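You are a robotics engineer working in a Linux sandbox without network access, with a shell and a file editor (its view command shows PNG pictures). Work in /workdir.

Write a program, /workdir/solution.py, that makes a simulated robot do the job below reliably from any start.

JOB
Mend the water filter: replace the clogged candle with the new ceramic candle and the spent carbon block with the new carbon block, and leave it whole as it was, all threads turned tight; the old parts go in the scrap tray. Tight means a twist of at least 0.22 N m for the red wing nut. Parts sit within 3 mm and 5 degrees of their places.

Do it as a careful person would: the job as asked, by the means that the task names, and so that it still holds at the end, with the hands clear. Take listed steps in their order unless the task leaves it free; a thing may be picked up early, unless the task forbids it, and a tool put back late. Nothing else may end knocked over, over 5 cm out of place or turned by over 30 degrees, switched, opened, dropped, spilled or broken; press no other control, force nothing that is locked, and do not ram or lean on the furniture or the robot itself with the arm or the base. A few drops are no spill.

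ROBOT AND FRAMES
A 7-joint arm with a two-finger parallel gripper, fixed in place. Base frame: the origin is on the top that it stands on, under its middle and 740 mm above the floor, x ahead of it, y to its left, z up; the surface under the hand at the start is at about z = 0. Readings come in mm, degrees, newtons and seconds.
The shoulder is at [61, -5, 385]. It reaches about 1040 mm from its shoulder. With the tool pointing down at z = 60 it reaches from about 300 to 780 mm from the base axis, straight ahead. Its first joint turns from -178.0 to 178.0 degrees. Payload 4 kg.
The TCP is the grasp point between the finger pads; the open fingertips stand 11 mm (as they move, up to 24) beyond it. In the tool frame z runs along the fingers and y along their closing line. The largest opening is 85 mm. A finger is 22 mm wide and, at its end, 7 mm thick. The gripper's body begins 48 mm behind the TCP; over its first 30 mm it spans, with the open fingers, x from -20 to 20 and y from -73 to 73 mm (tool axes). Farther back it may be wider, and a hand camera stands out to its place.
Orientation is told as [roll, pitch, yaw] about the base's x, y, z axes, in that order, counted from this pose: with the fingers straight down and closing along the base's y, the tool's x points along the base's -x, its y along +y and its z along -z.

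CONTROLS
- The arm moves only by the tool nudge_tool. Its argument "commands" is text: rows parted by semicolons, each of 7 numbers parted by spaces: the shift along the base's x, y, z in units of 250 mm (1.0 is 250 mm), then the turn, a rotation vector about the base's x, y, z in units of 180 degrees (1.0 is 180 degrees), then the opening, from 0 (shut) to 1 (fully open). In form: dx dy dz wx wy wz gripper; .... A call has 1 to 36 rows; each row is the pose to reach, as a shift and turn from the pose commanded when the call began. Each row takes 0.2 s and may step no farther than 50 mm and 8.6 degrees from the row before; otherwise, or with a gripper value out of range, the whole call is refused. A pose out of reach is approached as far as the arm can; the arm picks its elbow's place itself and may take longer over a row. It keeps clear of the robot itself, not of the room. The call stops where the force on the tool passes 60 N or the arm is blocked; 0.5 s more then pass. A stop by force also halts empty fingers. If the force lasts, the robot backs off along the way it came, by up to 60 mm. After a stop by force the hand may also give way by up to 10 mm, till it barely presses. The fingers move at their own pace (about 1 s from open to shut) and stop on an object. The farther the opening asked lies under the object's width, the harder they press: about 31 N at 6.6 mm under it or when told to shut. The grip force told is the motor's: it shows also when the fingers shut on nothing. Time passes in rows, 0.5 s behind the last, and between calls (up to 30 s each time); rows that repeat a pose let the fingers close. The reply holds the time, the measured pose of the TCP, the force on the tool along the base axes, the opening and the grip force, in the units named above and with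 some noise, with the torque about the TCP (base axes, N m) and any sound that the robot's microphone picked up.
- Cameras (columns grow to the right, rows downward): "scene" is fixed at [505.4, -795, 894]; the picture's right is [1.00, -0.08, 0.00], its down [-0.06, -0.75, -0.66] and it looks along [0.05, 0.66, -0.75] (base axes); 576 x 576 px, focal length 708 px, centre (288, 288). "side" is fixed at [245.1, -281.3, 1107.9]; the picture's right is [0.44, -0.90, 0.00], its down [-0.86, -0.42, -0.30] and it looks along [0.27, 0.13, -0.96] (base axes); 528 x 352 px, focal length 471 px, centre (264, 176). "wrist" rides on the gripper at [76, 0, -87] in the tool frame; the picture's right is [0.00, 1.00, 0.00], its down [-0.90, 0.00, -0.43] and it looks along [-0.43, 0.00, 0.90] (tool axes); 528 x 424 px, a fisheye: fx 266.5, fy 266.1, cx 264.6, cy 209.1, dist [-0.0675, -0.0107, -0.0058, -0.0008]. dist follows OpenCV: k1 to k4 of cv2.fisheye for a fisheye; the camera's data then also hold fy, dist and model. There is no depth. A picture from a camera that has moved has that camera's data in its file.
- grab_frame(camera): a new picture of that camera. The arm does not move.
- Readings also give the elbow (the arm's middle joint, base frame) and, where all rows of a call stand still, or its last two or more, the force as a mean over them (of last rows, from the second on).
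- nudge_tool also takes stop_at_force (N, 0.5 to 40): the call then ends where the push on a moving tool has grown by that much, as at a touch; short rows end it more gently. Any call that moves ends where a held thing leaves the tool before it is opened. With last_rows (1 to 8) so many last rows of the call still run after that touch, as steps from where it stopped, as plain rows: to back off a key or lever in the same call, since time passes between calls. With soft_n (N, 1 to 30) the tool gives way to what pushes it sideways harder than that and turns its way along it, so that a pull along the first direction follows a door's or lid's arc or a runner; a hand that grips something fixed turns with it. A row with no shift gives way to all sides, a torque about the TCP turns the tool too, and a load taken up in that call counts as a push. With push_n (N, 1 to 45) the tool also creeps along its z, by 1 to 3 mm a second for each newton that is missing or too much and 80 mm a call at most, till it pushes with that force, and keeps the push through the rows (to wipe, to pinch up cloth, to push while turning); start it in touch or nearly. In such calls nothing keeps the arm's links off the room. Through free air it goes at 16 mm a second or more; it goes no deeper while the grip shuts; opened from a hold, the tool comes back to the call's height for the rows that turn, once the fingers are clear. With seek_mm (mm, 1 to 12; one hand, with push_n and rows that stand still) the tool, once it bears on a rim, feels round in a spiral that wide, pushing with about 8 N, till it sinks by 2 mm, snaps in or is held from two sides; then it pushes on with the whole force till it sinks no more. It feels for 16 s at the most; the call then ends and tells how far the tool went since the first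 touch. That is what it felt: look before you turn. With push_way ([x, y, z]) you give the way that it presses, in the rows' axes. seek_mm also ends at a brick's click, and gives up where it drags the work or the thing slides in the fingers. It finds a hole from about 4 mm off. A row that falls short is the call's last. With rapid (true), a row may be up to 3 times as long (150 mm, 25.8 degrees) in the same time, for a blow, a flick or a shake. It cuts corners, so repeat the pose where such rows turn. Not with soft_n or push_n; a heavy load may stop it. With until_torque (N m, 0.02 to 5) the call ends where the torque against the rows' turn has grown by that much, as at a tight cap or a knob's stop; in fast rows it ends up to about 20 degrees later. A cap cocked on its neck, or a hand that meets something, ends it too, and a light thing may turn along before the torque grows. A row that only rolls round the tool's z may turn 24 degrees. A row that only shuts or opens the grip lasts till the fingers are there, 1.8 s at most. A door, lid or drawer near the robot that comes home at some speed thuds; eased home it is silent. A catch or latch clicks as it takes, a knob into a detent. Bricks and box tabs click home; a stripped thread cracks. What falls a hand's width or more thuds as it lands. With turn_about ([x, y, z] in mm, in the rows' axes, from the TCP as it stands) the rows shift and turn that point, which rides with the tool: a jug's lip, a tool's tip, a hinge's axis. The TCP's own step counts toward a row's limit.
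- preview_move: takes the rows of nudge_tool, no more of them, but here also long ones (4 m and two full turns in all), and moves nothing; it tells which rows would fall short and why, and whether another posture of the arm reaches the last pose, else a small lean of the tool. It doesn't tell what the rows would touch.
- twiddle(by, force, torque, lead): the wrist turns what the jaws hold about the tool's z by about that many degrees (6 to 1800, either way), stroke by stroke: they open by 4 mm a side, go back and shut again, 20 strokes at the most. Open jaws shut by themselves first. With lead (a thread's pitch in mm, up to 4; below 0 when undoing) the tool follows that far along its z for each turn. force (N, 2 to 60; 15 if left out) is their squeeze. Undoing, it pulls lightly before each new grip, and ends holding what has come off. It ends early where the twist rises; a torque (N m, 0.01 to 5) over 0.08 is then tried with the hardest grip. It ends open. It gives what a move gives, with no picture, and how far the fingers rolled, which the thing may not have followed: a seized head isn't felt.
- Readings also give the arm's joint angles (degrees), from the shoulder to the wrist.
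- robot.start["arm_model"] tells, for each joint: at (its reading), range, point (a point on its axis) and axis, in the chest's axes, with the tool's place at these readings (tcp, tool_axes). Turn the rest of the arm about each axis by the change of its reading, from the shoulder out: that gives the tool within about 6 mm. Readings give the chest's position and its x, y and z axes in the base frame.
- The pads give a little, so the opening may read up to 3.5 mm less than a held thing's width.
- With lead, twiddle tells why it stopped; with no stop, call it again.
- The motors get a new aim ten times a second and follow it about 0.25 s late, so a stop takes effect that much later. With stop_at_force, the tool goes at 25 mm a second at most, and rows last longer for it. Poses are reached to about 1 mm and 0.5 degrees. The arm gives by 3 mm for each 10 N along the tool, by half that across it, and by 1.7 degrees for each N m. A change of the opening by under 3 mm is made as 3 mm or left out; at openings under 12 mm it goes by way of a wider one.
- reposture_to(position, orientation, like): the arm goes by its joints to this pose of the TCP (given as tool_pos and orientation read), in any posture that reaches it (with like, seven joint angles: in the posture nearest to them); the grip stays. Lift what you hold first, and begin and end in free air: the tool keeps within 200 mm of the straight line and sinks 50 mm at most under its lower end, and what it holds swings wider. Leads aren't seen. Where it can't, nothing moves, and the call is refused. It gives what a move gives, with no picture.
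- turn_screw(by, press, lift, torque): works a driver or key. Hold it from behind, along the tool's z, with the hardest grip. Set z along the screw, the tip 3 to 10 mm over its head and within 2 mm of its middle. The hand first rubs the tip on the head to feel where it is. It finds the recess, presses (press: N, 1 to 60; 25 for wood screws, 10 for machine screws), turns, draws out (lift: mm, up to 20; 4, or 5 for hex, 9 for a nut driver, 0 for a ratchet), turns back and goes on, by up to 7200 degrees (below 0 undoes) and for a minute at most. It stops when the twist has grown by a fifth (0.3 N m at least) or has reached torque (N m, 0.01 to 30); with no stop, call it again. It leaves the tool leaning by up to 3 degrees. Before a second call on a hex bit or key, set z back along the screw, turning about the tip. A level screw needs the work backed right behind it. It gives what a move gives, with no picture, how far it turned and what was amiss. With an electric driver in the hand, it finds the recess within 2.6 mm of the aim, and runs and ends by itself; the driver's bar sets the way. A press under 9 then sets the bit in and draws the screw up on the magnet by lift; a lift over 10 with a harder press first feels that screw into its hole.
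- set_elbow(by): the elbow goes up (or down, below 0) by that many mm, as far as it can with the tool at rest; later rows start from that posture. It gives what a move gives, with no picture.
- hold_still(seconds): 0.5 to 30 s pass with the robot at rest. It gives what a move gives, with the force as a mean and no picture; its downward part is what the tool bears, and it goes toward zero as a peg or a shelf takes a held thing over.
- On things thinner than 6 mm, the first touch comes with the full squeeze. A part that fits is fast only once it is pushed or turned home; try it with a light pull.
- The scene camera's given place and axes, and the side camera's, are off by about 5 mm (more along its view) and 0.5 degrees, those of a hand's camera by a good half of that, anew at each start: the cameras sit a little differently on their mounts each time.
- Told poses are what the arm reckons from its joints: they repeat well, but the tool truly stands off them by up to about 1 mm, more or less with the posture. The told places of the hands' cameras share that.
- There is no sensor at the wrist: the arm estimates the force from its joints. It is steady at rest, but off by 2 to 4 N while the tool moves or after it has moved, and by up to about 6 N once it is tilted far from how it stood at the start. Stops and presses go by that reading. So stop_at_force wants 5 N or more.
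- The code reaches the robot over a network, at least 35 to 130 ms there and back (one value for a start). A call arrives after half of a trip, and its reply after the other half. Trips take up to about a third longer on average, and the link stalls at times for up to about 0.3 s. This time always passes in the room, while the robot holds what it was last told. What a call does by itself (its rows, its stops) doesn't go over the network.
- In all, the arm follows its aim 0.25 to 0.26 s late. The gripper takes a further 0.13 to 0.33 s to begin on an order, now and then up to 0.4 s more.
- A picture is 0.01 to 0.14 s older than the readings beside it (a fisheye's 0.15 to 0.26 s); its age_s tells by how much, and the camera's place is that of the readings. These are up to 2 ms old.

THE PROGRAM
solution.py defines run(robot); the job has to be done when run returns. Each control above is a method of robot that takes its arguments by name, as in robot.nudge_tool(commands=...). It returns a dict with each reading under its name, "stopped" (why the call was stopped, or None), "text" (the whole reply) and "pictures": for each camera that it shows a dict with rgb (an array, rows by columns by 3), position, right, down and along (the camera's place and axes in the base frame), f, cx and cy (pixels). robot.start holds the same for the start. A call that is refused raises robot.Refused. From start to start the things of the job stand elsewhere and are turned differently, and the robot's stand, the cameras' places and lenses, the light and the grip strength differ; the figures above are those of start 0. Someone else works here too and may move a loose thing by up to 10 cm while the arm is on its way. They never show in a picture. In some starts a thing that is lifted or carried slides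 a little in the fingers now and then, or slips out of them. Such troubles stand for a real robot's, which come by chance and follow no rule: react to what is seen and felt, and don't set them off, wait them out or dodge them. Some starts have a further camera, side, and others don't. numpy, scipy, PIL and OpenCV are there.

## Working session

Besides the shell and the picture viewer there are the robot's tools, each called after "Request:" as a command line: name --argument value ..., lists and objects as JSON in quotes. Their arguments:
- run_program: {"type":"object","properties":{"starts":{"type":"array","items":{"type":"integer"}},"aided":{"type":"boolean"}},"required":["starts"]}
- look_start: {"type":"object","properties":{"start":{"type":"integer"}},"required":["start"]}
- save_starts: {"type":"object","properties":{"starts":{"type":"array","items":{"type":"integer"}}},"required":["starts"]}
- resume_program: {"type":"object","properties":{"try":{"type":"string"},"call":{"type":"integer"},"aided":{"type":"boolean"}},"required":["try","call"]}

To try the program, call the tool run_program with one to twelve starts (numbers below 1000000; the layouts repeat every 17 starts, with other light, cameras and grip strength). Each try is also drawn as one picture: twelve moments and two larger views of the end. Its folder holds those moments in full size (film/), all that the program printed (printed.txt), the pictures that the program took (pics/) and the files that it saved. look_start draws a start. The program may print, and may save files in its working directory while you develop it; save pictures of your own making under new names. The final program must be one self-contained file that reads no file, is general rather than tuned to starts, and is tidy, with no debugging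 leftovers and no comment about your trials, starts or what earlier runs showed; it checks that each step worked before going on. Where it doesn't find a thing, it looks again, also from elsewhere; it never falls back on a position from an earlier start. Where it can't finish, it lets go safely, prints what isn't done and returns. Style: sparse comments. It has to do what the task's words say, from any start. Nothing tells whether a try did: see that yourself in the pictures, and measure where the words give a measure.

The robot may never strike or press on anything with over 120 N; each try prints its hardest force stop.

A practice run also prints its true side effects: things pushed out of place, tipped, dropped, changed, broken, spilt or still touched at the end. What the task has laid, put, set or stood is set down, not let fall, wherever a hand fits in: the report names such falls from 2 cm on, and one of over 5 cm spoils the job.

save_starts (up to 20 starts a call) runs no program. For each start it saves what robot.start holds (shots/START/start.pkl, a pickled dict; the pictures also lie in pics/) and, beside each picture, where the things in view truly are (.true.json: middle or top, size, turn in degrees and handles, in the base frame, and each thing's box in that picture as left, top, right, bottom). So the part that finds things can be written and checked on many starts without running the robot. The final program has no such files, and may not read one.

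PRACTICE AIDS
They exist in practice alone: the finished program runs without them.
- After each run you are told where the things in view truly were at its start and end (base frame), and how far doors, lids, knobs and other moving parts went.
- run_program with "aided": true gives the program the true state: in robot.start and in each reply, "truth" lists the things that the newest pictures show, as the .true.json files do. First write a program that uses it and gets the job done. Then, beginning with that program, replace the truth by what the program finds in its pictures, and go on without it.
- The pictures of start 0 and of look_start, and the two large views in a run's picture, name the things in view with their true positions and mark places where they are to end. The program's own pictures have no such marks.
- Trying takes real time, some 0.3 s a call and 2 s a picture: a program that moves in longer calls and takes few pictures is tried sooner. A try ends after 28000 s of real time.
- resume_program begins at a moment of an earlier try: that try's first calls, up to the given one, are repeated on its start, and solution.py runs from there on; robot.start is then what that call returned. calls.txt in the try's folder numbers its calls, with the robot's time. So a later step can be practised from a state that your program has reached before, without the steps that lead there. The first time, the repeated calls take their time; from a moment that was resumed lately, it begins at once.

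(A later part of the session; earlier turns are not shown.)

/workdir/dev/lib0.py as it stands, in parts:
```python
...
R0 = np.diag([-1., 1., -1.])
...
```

Request:
resume_program --try "013_start0" --call 379 --aided true

```text
start 0: the program ran to its end; ended at 684 s after 44 calls; force stops 0; side effects: none; picture: runs/014_start0/film.png
truly, at the start (base frame, mm): filter base middle [614.0, -102.0, 94.0], turned -56.0 degrees; new ceramic candle middle [274.0, -116.0, 55.0], turned 129.0 degrees; filter bell middle [572.0, -51.0, 98.0], turned -56.0 degrees; new carbon block middle [454.0, 81.0, 54.0], turned 12.0 degrees; filter bell middle [636.0, -145.0, 98.0], turned -56.0 degrees; clamp bar middle [604.0, -98.0, 163.0], turned -56.0 degrees; red wing nut middle [604.0, -98.0, 178.0], turned -56.0 degrees; clogged candle middle [572.0, -51.0, 85.0], turned -56.0 degrees; spent carbon block middle [636.0, -145.0, 84.0], turned -56.0 degrees; twin scrap top [757.0, -375.0, 4.0], turned -45.0 degrees; leaflet middle [535.0, 298.0, 133.0], turned -48.0 degrees
truly, at the end (base frame, mm): filter base middle [614.0, -102.0, 94.0], turned -56.0 degrees; new ceramic candle middle [274.0, -116.0, 55.0], turned 129.0 degrees; filter bell middle [571.0, -51.0, 98.0], turned -56.0 degrees; new carbon block middle [636.0, -146.0, 84.0], turned 12.0 degrees; filter bell middle [636.0, -145.0, 97.0], turned -55.0 degrees; clamp bar middle [604.0, -98.0, 163.0], turned -56.0 degrees; red wing nut middle [603.0, -98.0, 178.0], turned 61.0 degrees; clogged candle middle [571.0, -50.0, 85.0], turned -56.0 degrees; spent carbon block middle [777.0, -87.0, 54.0], turned -57.0 degrees; twin scrap top [757.0, -375.0, 4.0], turned -45.0 degrees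; scrap tray middle [757.0, -375.0, 18.0], turned -45.0 degrees; leaflet middle [535.0, 298.0, 133.0], turned -48.0 degrees
 j=[-37, 57, -54, 79, 47, 68, -108] mean force: [-0.19, 1.84, 5.16]
more | 668.0 [603.2,-101.1,195.9] [-0.1,-0.1,87.6] [-1.5,0.6,6.6] [-0.23,0.04,-0.1] 15.6 31.0 j=[-36, 56, -52, 79, 46, 67, -114] mean force: [-1.14, 0.8, 5.89]
more | 669.5 [603.1,-100.7,195.8] [-0.1,0.1,82.4] [0.0,0.5,6.2] [0.02,-0.02,0.16] 15.2 30.8 j=[-36, 56, -52, 79, 45, 67, -119] mean force: [-0.34, 1.05, 5.57]
   T filter base [614.0, -102.0, 94.0] -56.0 0 [0.0, 187.0] {}
   T red wing nut [603.0, -98.0, 178.0] 105.0 0 [169.0, 187.0] {}
more | 670.9 [603.1,-100.4,195.9] [0.0,0.2,76.4] [-1.5,1.5,2.8] [-0.26,-0.15,0.19] 15.2 30.6 j=[-36, 55, -50, 79, 44, 66, -124] mean force: [-1.52, 1.45, 3.15]
more | 672.3 [602.9,-100.3,195.9] [0.1,0.2,70.6] [-0.6,2.0,3.7] [0.01,-0.15,0.21] 15.6 30.5 j=[-35, 55, -49, 79, 43, 66, -129] mean force: [-0.74, 1.98, 4.04]
more | 673.7 [602.8,-100.2,195.9] [0.1,0.3,64.8] [-0.4,1.5,2.7] [-0.26,-0.3,0.42] 15.6 31.0 j=[-35, 54, -49, 79, 42, 66, -135] mean force: [-0.47, 1.25, 3.18]
   T filter base [614.0, -102.0, 94.0] -56.0 0 [0.0, 187.0] {}
   T red wing nut [603.0, -98.0, 178.0] 90.0 0 [169.0, 187.0] {}
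more | 675.2 [602.8,-100.0,195.9] [0.2,0.3,59.0] [0.0,1.8,5.2] [0.06,0.04,0.59] 16.1 30.5 j=[-34, 54, -47, 79, 41, 65, -140] mean force: [0.23, 1.9, 4.61]
more | 676.6 [602.8,-99.6,195.9] [-0.1,0.2,53.1] [0.2,2.1,5.1] [0.05,0.11,0.58] 16.7 30.4 j=[-34, 53, -45, 79, 40, 64, -145] mean force: [0.39, 1.75, 4.74]
more | 677.9 [602.8,-99.5,195.8] [0.0,0.2,47.0] [-1.1,3.4,3.0] [-0.33,-0.28,0.64] 16.7 30.6 j=[-33, 53, -44, 79, 38, 63, -150] mean force: [-0.91, 3.46, 3.38]
   T filter base [614.0, -102.0, 94.0] -56.0 0 [0.0, 187.0] {}
   T red wing nut [603.0, -98.0, 178.0] 77.0 0 [169.0, 187.0] {}
more | 679.4 [602.8,-99.3,195.8] [0.1,0.3,41.2] [-0.6,2.6,3.6] [-0.09,-0.35,0.74] 17.2 31.2 j=[-33, 53, -44, 79, 38, 63, -156] mean force: [-0.48, 2.52, 3.42]
more | 680.8 [602.7,-99.2,195.8] [-0.2,0.0,35.4] [-0.6,2.2,5.0] [0.17,-0.23,0.61] 17.2 30.7 j=[-32, 52, -42, 80, 36, 62, -160] mean force: [-0.72, 2.23, 4.9]
more | 682.2 [602.7,-99.1,195.8] [-0.1,0.1,29.5] [1.0,1.7,3.3] [-0.21,0.01,0.65] 17.6 30.8 j=[-31, 51, -39, 80, 34, 61, -165] mean force: [0.86, 1.34, 3.24]
   T filter base [614.0, -102.0, 94.0] -56.0 0 [0.0, 187.0] {}
   T red wing nut [603.0, -98.0, 178.0] 61.0 0 [169.0, 187.0] {}
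open | 683.9 [602.8,-99.0,194.8] [-0.1,0.1,27.9] [-0.4,2.0,-0.2] [-0.21,-0.09,-0.1] 50.4 0.1 j=[-31, 51, -39, 80, 34, 61, -166] mean force: [0.08, 1.76, 0.74]
127.75424122810364
```

```bash
cd /workdir && d=$(ls -d runs/* | tail -1); echo $d; cat $d/printed.txt | sed 's/mean force: [^;]*//; s/j=\[[^]]*\] //' | cut -c1-170 | head -40
```

```text
runs/014_start0
open | 635.6 [603.8,-99.7,194.2] [0.1,0.3,-151.9] [-1.3,0.9,1.0] [-0.29,-0.5,0.09] 49.5 0.0 
still | 637.2 [603.6,-98.9,194.6] [0.1,0.2,-152.0] [-1.3,1.1,1.4] [-0.23,-0.51,0.05] 49.5 0.0 
grip | 639.0 [603.1,-98.1,194.7] [0.0,0.2,-152.0] [0.6,2.7,0.4] [-0.52,-0.33,-0.05] 41.1 30.3 
more | 640.4 [603.0,-98.1,194.6] [0.0,0.2,-157.7] [-1.4,0.2,1.0] [0.12,-0.18,0.17] 41.1 29.8 
more | 641.8 [603.0,-98.1,194.6] [-0.1,0.2,-163.6] [-0.5,0.5,0.4] [0.19,0.06,0.22] 41.1 31.0 
more | 643.2 [603.0,-98.0,194.6] [-0.1,0.2,-169.7] [-2.0,0.5,0.9] [0.03,-0.54,0.17] 41.1 30.9 
   T filter base [614.0, -102.0, 94.0] -56.0 0 [0.0, 187.0] {}
   T red wing nut [603.0, -98.0, 178.0] 100.0 0 [169.0, 187.0] {}
more | 644.7 [603.1,-98.0,194.5] [-0.1,0.3,-175.7] [-0.4,-0.3,0.0] [-0.04,-0.05,0.2] 41.1 30.8 
more | 646.1 [602.9,-98.0,194.5] [-0.2,0.2,178.3] [-0.9,0.4,-1.1] [-0.19,-0.24,0.29] 41.1 29.4 
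more | 647.4 [602.9,-98.0,194.4] [-0.2,0.1,172.0] [-0.4,1.7,-0.9] [-0.3,-0.1,0.13] 40.7 27.8 
   T filter base [614.0, -102.0, 94.0] -56.0 0 [0.0, 187.0] {}
   T red wing nut [603.0, -98.0, 178.0] 98.0 0 [169.0, 187.0] {}
more | 648.9 [603.2,-97.9,194.4] [0.0,0.2,165.7] [-0.1,1.4,-0.3] [-0.11,0.0,-0.16] 39.6 24.7 
more | 650.3 [603.1,-98.0,194.4] [-0.1,0.1,159.9] [-1.2,1.6,-0.4] [-0.28,-0.3,-0.14] 38.1 26.4 
more | 651.7 [603.3,-98.0,194.6] [-0.1,0.2,153.7] [-1.0,1.0,1.3] [-0.27,-0.06,-0.34] 36.1 27.9 
   T filter base [614.0, -102.0, 94.0] -56.0 0 [0.0, 187.0] {}
   T red wing nut [603.0, -98.0, 178.0] 98.0 0 [169.0, 187.0] {}
more | 653.9 [603.2,-98.0,195.4] [-0.1,0.1,147.7] [-0.3,3.0,2.3] [-0.05,0.04,-0.18] 15.6 30.5 
more | 655.3 [603.4,-98.3,195.4] [-0.3,0.1,142.3] [0.3,3.4,3.2] [0.03,-0.2,0.07] 15.2 30.9 
more | 656.7 [603.5,-98.3,195.4] [-0.1,-0.1,136.3] [0.3,4.3,2.6] [-0.23,-0.09,0.06] 15.2 30.7 
   T filter base [614.0, -102.0, 94.0] -56.0 0 [0.0, 187.0] {}
   T red wing nut [603.0, -98.0, 178.0] 116.0 0 [169.0, 187.0] {}
more | 658.1 [603.6,-98.4,195.5] [-0.1,0.1,130.3] [-1.2,4.1,2.1] [-0.03,-0.23,0.11] 15.6 30.9 
more | 659.5 [603.6,-98.4,195.7] [-0.3,-0.1,124.5] [1.7,5.4,2.1] [-0.38,0.1,0.15] 15.6 30.8 
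more | 660.9 [603.8,-98.9,195.7] [-0.3,-0.2,118.1] [1.6,3.5,2.9] [-0.17,-0.01,0.29] 16.1 30.4 
   T filter base [614.0, -102.0, 94.0] -56.0 0 [0.0, 187.0] {}
   T red wing nut [603.0, -98.0, 178.0] 106.0 0 [169.0, 187.0] {}
more | 662.4 [603.7,-98.7,195.8] [0.0,-0.1,112.3] [1.7,3.0,3.6] [-0.24,-0.23,0.14] 16.1 30.5 
more | 663.8 [603.5,-98.8,195.9] [-0.2,-0.1,106.4] [0.7,2.9,3.5] [-0.09,0.12,0.1] 16.5 30.9 
more | 665.1 [603.7,-99.6,195.9] [-0.1,-0.1,99.9] [0.5,1.2,3.1] [0.09,-0.23,0.07] 16.1 30.7 
   T filter base [614.0, -102.0, 94.0] -56.0 0 [0.0, 187.0] {}
   T red wing nut [603.0, -98.0, 178.0] 106.0 0 [169.0, 187.0] {}
more | 666.6 [603.6,-100.3,196.0] [0.0,-0.2,94.0] [-0.5,1.6,5.6] [-0.04,0.03,0.1] 16.1 30.6 
more | 668.0 [603.2,-101.1,195.9] [-0.1,-0.1,87.6] [-1.5,0.6,6.6] [-0.23,0.04,-0.1] 15.6 31.0 
more | 669.5 [603.1,-100.7,195.8] [-0.1,0.1,82.4] [0.0,0.5,6.2] [0.02,-0.02,0.16] 15.2 30.8 
   T filter base [614.0, -102.0, 94.0] -56.0 0 [0.0, 187.0] {}
   T red wing nut [603.0, -98.0, 178.0] 105.0 0 [169.0, 187.0] {}
more | 670.9 [603.1,-100.4,195.9] [0.0,0.2,76.4] [-1.5,1.5,2.8] [-0.26,-0.15,0.19] 15.2 30.6 
more | 672.3 [602.9,-100.3,195.9] [0.1,0.2,70.6] [-0.6,2.0,3.7] [0.01,-0.15,0.21] 15.6 30.5 
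```

```bash
cd /workdir && python3 - <<'E'
import sys,pickle; sys.path.insert(0,'/workdir/dev')
from lib0 import *
from PIL import Image
def proj(c,P):
    d=P-c['position']; return np.stack([c['cx']+c['f']*(d@c['right'])/(d@c['along']), c['cy']+c['f']*(d@c['down'])/(d@c['along'])],-1)
out=[]
for i,plane in ((6,'x'),(7,'x'),(1,'x'),(8,'y'),(9,'y')):
    s=pickle.load(open(f'shots/{i}/start.pkl','rb')); c=s['pictures']['scene']
    R=Rot.from_euler('xyz', s['orientation'], degrees=True).as_matrix() @ R0
    a,z=np.meshgrid(np.arange(-120,120,1/1.5), np.arange(-330,50,1/1.5))
    T=np.stack([a,0*a,z],-1) if plane=='x' else np.stack([0*a,a,z],-1)
    uv=proj(c,T@R.T+s['tool_pos']).astype(np.float32)
    im=cv2.remap(c['rgb'],uv[...,0],uv[...,1],cv2.INTER_CUBIC)
    im=(255*(im/255.)**.7).astype(np.uint8)
    for v in range(-100,101,50): cv2.line(im,(int((v+120)*1.5),0),(int((v+120)*1.5),600),(0,255,255),1)
    for v in range(-300,1,50): cv2.line(im,(0,int((v+330)*1.5)),(400,int((v+330)*1.5)),(0,255,255),1)
    out.append(im)
top=np.hstack(out); out=[]
for i,cam,z0 in ((9,'scene',115),(16,'scene',115),(2,'scene',115),(13,'side',115)):
    s=pickle.load(open(f'shots/{i}/start.pkl','rb')); c=s['pictures'][cam]
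    x,y=np.meshgrid(np.arange(-225,225,1.), np.arange(275,-225,-1.))
    uv=proj(c,np.stack([x,y,0*x+z0],-1)).astype(np.float32)
    im=cv2.remap(c['rgb'],uv[...,0],uv[...,1],cv2.INTER_CUBIC)
    for v in range(-200,201,100): cv2.line(im,(v+225,0),(v+225,600),(0,255,255),1); cv2.line(im,(0,275-v),(600,275-v),(0,255,255),1)
    out.append(im)
Image.fromarray(np.vstack([top,np.hstack(out)])).save('/tmp/a.png')
E
```

```text
(no output)
```

View /tmp/a.png

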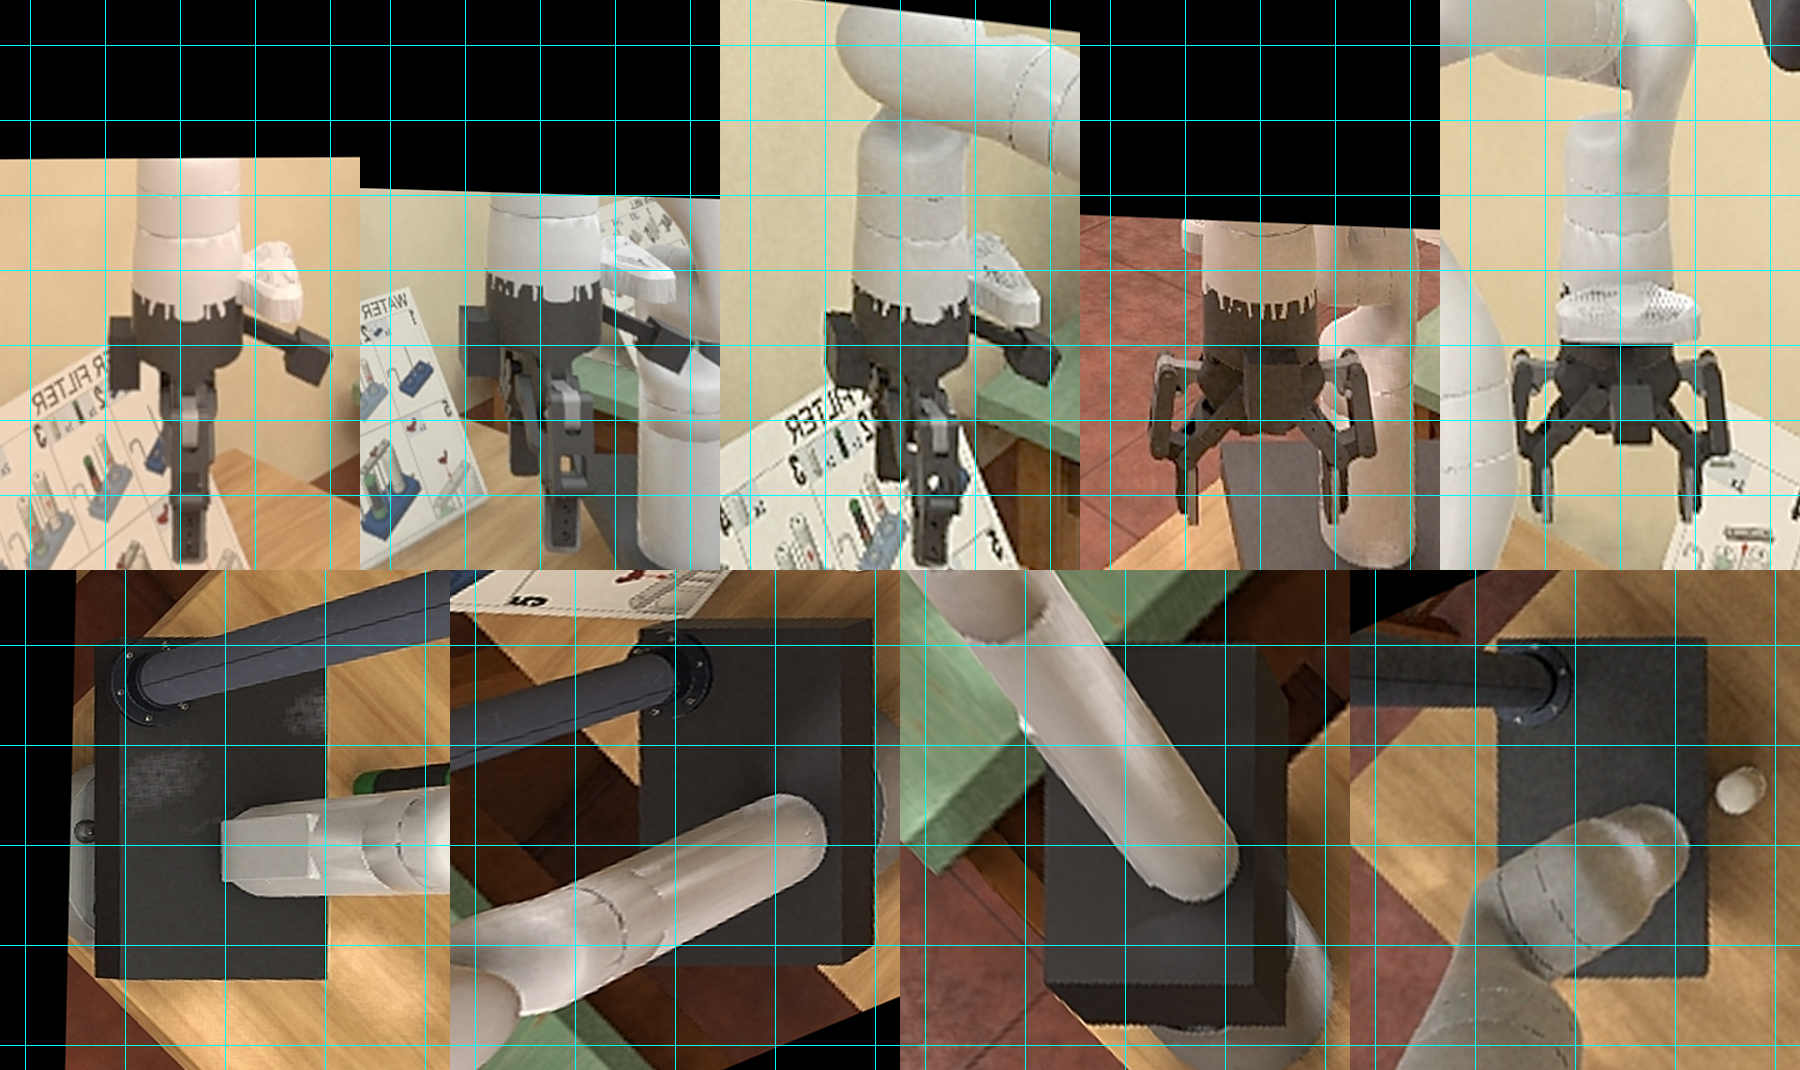

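```bash
cd /workdir; ls; ls runs dev; cat dev/lib0.py; cat dev/mont.py
```

```text
dev
pics
runs
shots
solution.py
start0
dev:
e1.py
e10.py
e2.py
e3.py
e4.py
e5.py
e6.py
e7.py
e8.py
e9.py
lib0.py
mont.py

runs:
002_start0
003_start0
005_start0
006_start0
007_start0
008_start0
009_start0
010_start0
011_start0
012_start0
013_start0
014_start0
import numpy as np, cv2, os, time
from scipy.spatial.transform import Rotation as Rot
R0 = np.diag([-1., 1., -1.])
def rot(axis, deg):
    a = np.asarray(axis, float); return Rot.from_rotvec(a/np.linalg.norm(a)*np.radians(deg)).as_matrix()
def toolR(yaw, tilt=0.):
    return rot([0,0,1], yaw) @ rot([0,1,0], -tilt) @ np.diag([1.,-1,-1])
class Arm:
    def __init__(s, robot):
        s.r = robot; s.take(robot.start); s.g = min(1, s.last['finger_gap']/85.)
    def take(s, o):
        s.last = o; s.p = np.array(o['tool_pos'], float)
        s.R = Rot.from_euler('xyz', o['orientation'], degrees=True).as_matrix() @ R0
        return o
    def show(s, tag):
        o = s.last
        print(tag, '|', o['text'].replace('\n', '; '), '| stopped', o['stopped'])
    def move(s, p=None, R=None, g=None, step=40, astep=8, hold=0, **kw):
        p = s.p if p is None else np.array(p, float); R = s.R if R is None else R
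        if g is not None: s.g = g
        while True:
            d = p - s.p; w = Rot.from_matrix(R @ s.R.T).as_rotvec(degrees=True)
            n = max(1, int(np.ceil(max(np.linalg.norm(d)/step, np.linalg.norm(w)/astep))))
            m = min(n, 36 - hold)
            rows = [np.r_[d*k/n/250, w*k/n/180, s.g] for k in list(range(1, m+1)) + [m]*hold]
            o = s.take(s.r.nudge_tool(commands='; '.join(' '.join('%.5f' % v for v in r) for r in rows), **kw))
            if m == n or o['stopped']: return o
    def grip(s, g, n=1):
        s.g = g
        return s.take(s.r.nudge_tool(commands='; '.join(['0 0 0 0 0 0 %.4f' % g]*n)))
    def snap(s, name, cam='wrist'):
        o = s.r.grab_frame(camera=cam)
        return o
def truth(o, name):
    return [t for t in o['truth'] if t['name'] == name]
def short(o):
    ks = ['clock','tool_pos','orientation','force','moment','finger_gap','gripper_force']
    ex = [l for l in o['text'].split('\n') if l.split(':')[0] not in ks+['elbow','chest position','chest axes',"joints allow a turn about the tool's z of",'joint angles']]
    return ' '.join(str(o.get(k)).replace(' ','') for k in ks) + ' j=%s' % [round(v) for v in o['joint angles']] + ' ' + '; '.join(ex) + (' STOP' if o['stopped'] else '')
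Arm.show = lambda s, tag: print(tag, '|', short(s.last))
def tr(robot, *names, cam='scene'):
    o = robot.grab_frame(camera=cam)
    for t in o['truth']:
        if any(n in t['name'] for n in names): print('   T', t['name'], t.get('centre'), t.get('yaw'), t.get('tilt'), t.get('foot_top_z'), {k:v for k,v in t.items() if k not in ('name','centre','yaw','tilt','foot_top_z','size')})
    return o
SH = np.array([60., 0., 385.]); L1, L2, L3 = 420.8, 314.4, 309.5
def wrap(a): return (a + 180.) % 360. - 180.
def joints_for(p, R):
    w = np.asarray(p, float) - R[:, 2]*L3 - SH
    q1 = np.degrees(np.arctan2(w[1], w[0])); r = np.hypot(w[0], w[1]); d = np.linalg.norm(w)
    c = (d*d - L1*L1 - L2*L2)/(2*L1*L2)
    if abs(c) > 1: return None
    q4 = np.arccos(c)
    q2 = np.arctan2(r, w[2]) - np.arctan2(L2*np.sin(q4), L1 + L2*np.cos(q4))
    F = rot([0,0,1], q1) @ rot([0,1,0], np.degrees(q2+q4))
    M = F.T @ R
    a = np.degrees(np.arctan2(M[1,2], M[0,2])); b = np.degrees(np.arccos(np.clip(M[2,2],-1,1)))
    if abs(a) > 90: a, b = wrap(a+180), -b
    N = (rot([0,0,1], a) @ rot([0,1,0], b)).T @ M
    c = np.degrees(np.arctan2(N[1,0], N[0,0]))
    return np.array([q1, np.degrees(q2), 0, np.degrees(q4), -a, b, wrap(180 - c)])
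def euler(R): return Rot.from_matrix(R @ R0.T).as_euler('xyz', degrees=True)
def repost(s, p, R):
    q = joints_for(p, R)
    return s.take(s.r.reposture_to(position=[float(v) for v in p], orientation=[float(v) for v in euler(R)], like=[float(v) for v in q]))
Arm.repost = repost
def rows(s, rr, **kw):
    o = s.take(s.r.nudge_tool(commands='; '.join(' '.join('%.5f' % v for v in np.r_[np.asarray(d,float)/250, np.asarray(w,float)/180, g]) for d, w, g in rr), **kw))
    s.g = rr[-1][2]
    return o
Arm.rows = rows
import sys
from PIL import Image, ImageDraw
import os
def mont(files, out, cols=2, sc=1.5, crop=None, rot=0):
    ims=[]
    for f in files:
        im=Image.open(f).convert('RGB')
        if crop: im=im.crop(crop)
        if rot: im=im.rotate(rot,expand=True)
        im=im.resize((int(im.width*sc),int(im.height*sc)),Image.LANCZOS)
        ImageDraw.Draw(im).text((3,3),'/'.join(f.split('/')[-3:]).replace('/pics',''),fill=(0,255,255))
        ims.append(im)
    w=max(i.width for i in ims); h=max(i.height for i in ims)
    W=Image.new('RGB',(w*cols,h*((len(ims)+cols-1)//cols)))
    for j,im in enumerate(ims): W.paste(im,((j%cols)*w,(j//cols)*h))
    W.save(out)
if __name__=='__main__':
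    import argparse
    p=argparse.ArgumentParser(); p.add_argument('files',nargs='+'); p.add_argument('-o',default='/tmp/m.png'); p.add_argument('-c',type=int,default=2); p.add_argument('-s',type=float,default=1.5); p.add_argument('--crop',type=int,nargs=4); p.add_argument('-r',type=int,default=0)
    a=p.parse_args(); mont(a.files,a.o,a.c,a.s,a.crop,a.r)
```

View /workdir/start0/pics/000_scene.png

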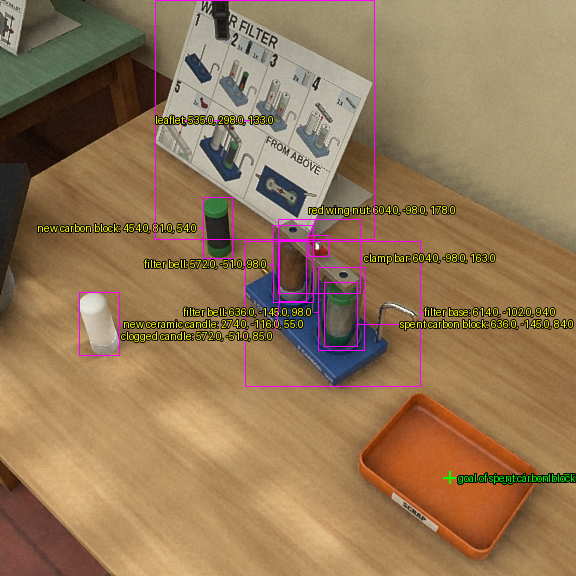

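View /workdir/start0/pics/000_wrist.png

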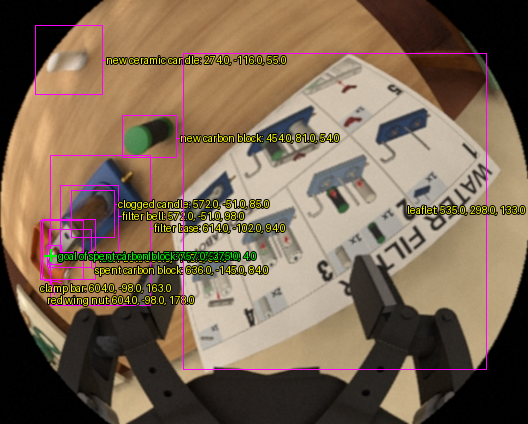

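View /workdir/start0/pics/000_side.png

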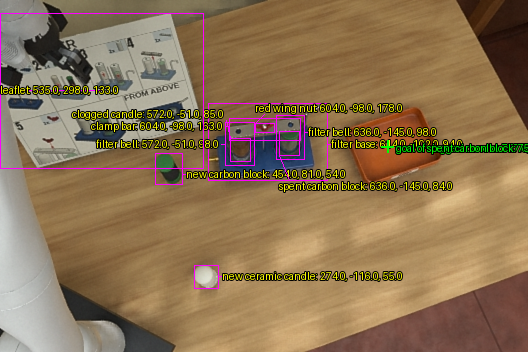

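```bash
cd /workdir; ls shots/0 shots/0/pics; python3 dev/mont.py $(for i in 0 1 2 3 4 5 6 7 8; do ls shots/$i/pics/*scene.png; done) -s 0.9 -c 3 -o /tmp/a.png; python3 dev/mont.py $(for i in 9 10 11 12 13 14 15 16; do ls shots/$i/pics/*scene.png; done) -s 0.9 -c 3 -o /tmp/b.png; cat shots/0/pics/*scene.true.json | head -c 3500
```

```text
shots/0:
pics
start.pkl

shots/0/pics:
000_scene.json
000_scene.png
000_scene.true.json
000_side.json
000_side.png
000_side.true.json
000_wrist.json
000_wrist.png
000_wrist.true.json
{"time_s": 0.0, "things": [{"name": "filter base", "centre": [614.0, -102.0, 94.0], "size": [299.0, 123.0, 187.0], "yaw": -56.0, "tilt": 0, "foot_top_z": [0.0, 187.0], "box": [245, 241, 420, 386]}, {"name": "new ceramic candle", "centre": [274.0, -116.0, 55.0], "size": [42.0, 40.0, 110.0], "yaw": 129.0, "tilt": 0, "foot_top_z": [0.0, 110.0], "box": [79, 292, 119, 355]}, {"name": "filter bell", "centre": [572.0, -51.0, 98.0], "size": [60.0, 58.0, 135.0], "yaw": -56.0, "tilt": 0, "foot_top_z": [30.0, 165.0], "box": [273, 225, 313, 302]}, {"name": "new carbon block", "centre": [454.0, 81.0, 54.0], "size": [42.0, 40.0, 107.0], "yaw": 12.0, "tilt": 0, "foot_top_z": [0.0, 107.0], "box": [203, 197, 232, 258]}, {"name": "filter bell", "centre": [636.0, -145.0, 98.0], "size": [60.0, 58.0, 135.0], "yaw": -56.0, "tilt": 0, "foot_top_z": [30.0, 165.0], "box": [318, 267, 364, 350]}, {"name": "clamp bar", "centre": [604.0, -98.0, 163.0], "size": [152.0, 26.0, 12.0], "yaw": -56.0, "tilt": 0, "foot_top_z": [157.0, 169.0], "box": [278, 219, 360, 293]}, {"name": "red wing nut", "centre": [604.0, -98.0, 178.0], "size": [41.0, 17.0, 18.0], "yaw": -56.0, "tilt": 0, "foot_top_z": [169.0, 187.0], "box": [308, 235, 328, 256]}, {"name": "clogged candle", "centre": [572.0, -51.0,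 85.0], "size": [42.0, 40.0, 110.0], "yaw": -56.0, "tilt": 0, "foot_top_z": [30.0, 140.0], "box": [279, 240, 306, 301]}, {"name": "spent carbon block", "centre": [636.0, -145.0, 84.0], "size": [42.0, 40.0, 107.0], "yaw": -56.0, "tilt": 0, "foot_top_z": [30.0, 137.0], "box": [324, 282, 357, 346]}, {"name": "twin scrap", "top": [757.0, -375.0, 4.0], "size": [194.0, 144.0], "yaw": -45.0}, {"name": "leaflet", "centre": [535.0, 298.0, 133.0], "size": [420.0, 193.0, 265.0], "yaw": -48.0, "tilt": 0, "foot_top_z": [0.0, 265.0], "box": [155, 0, 374, 239]}]}
```

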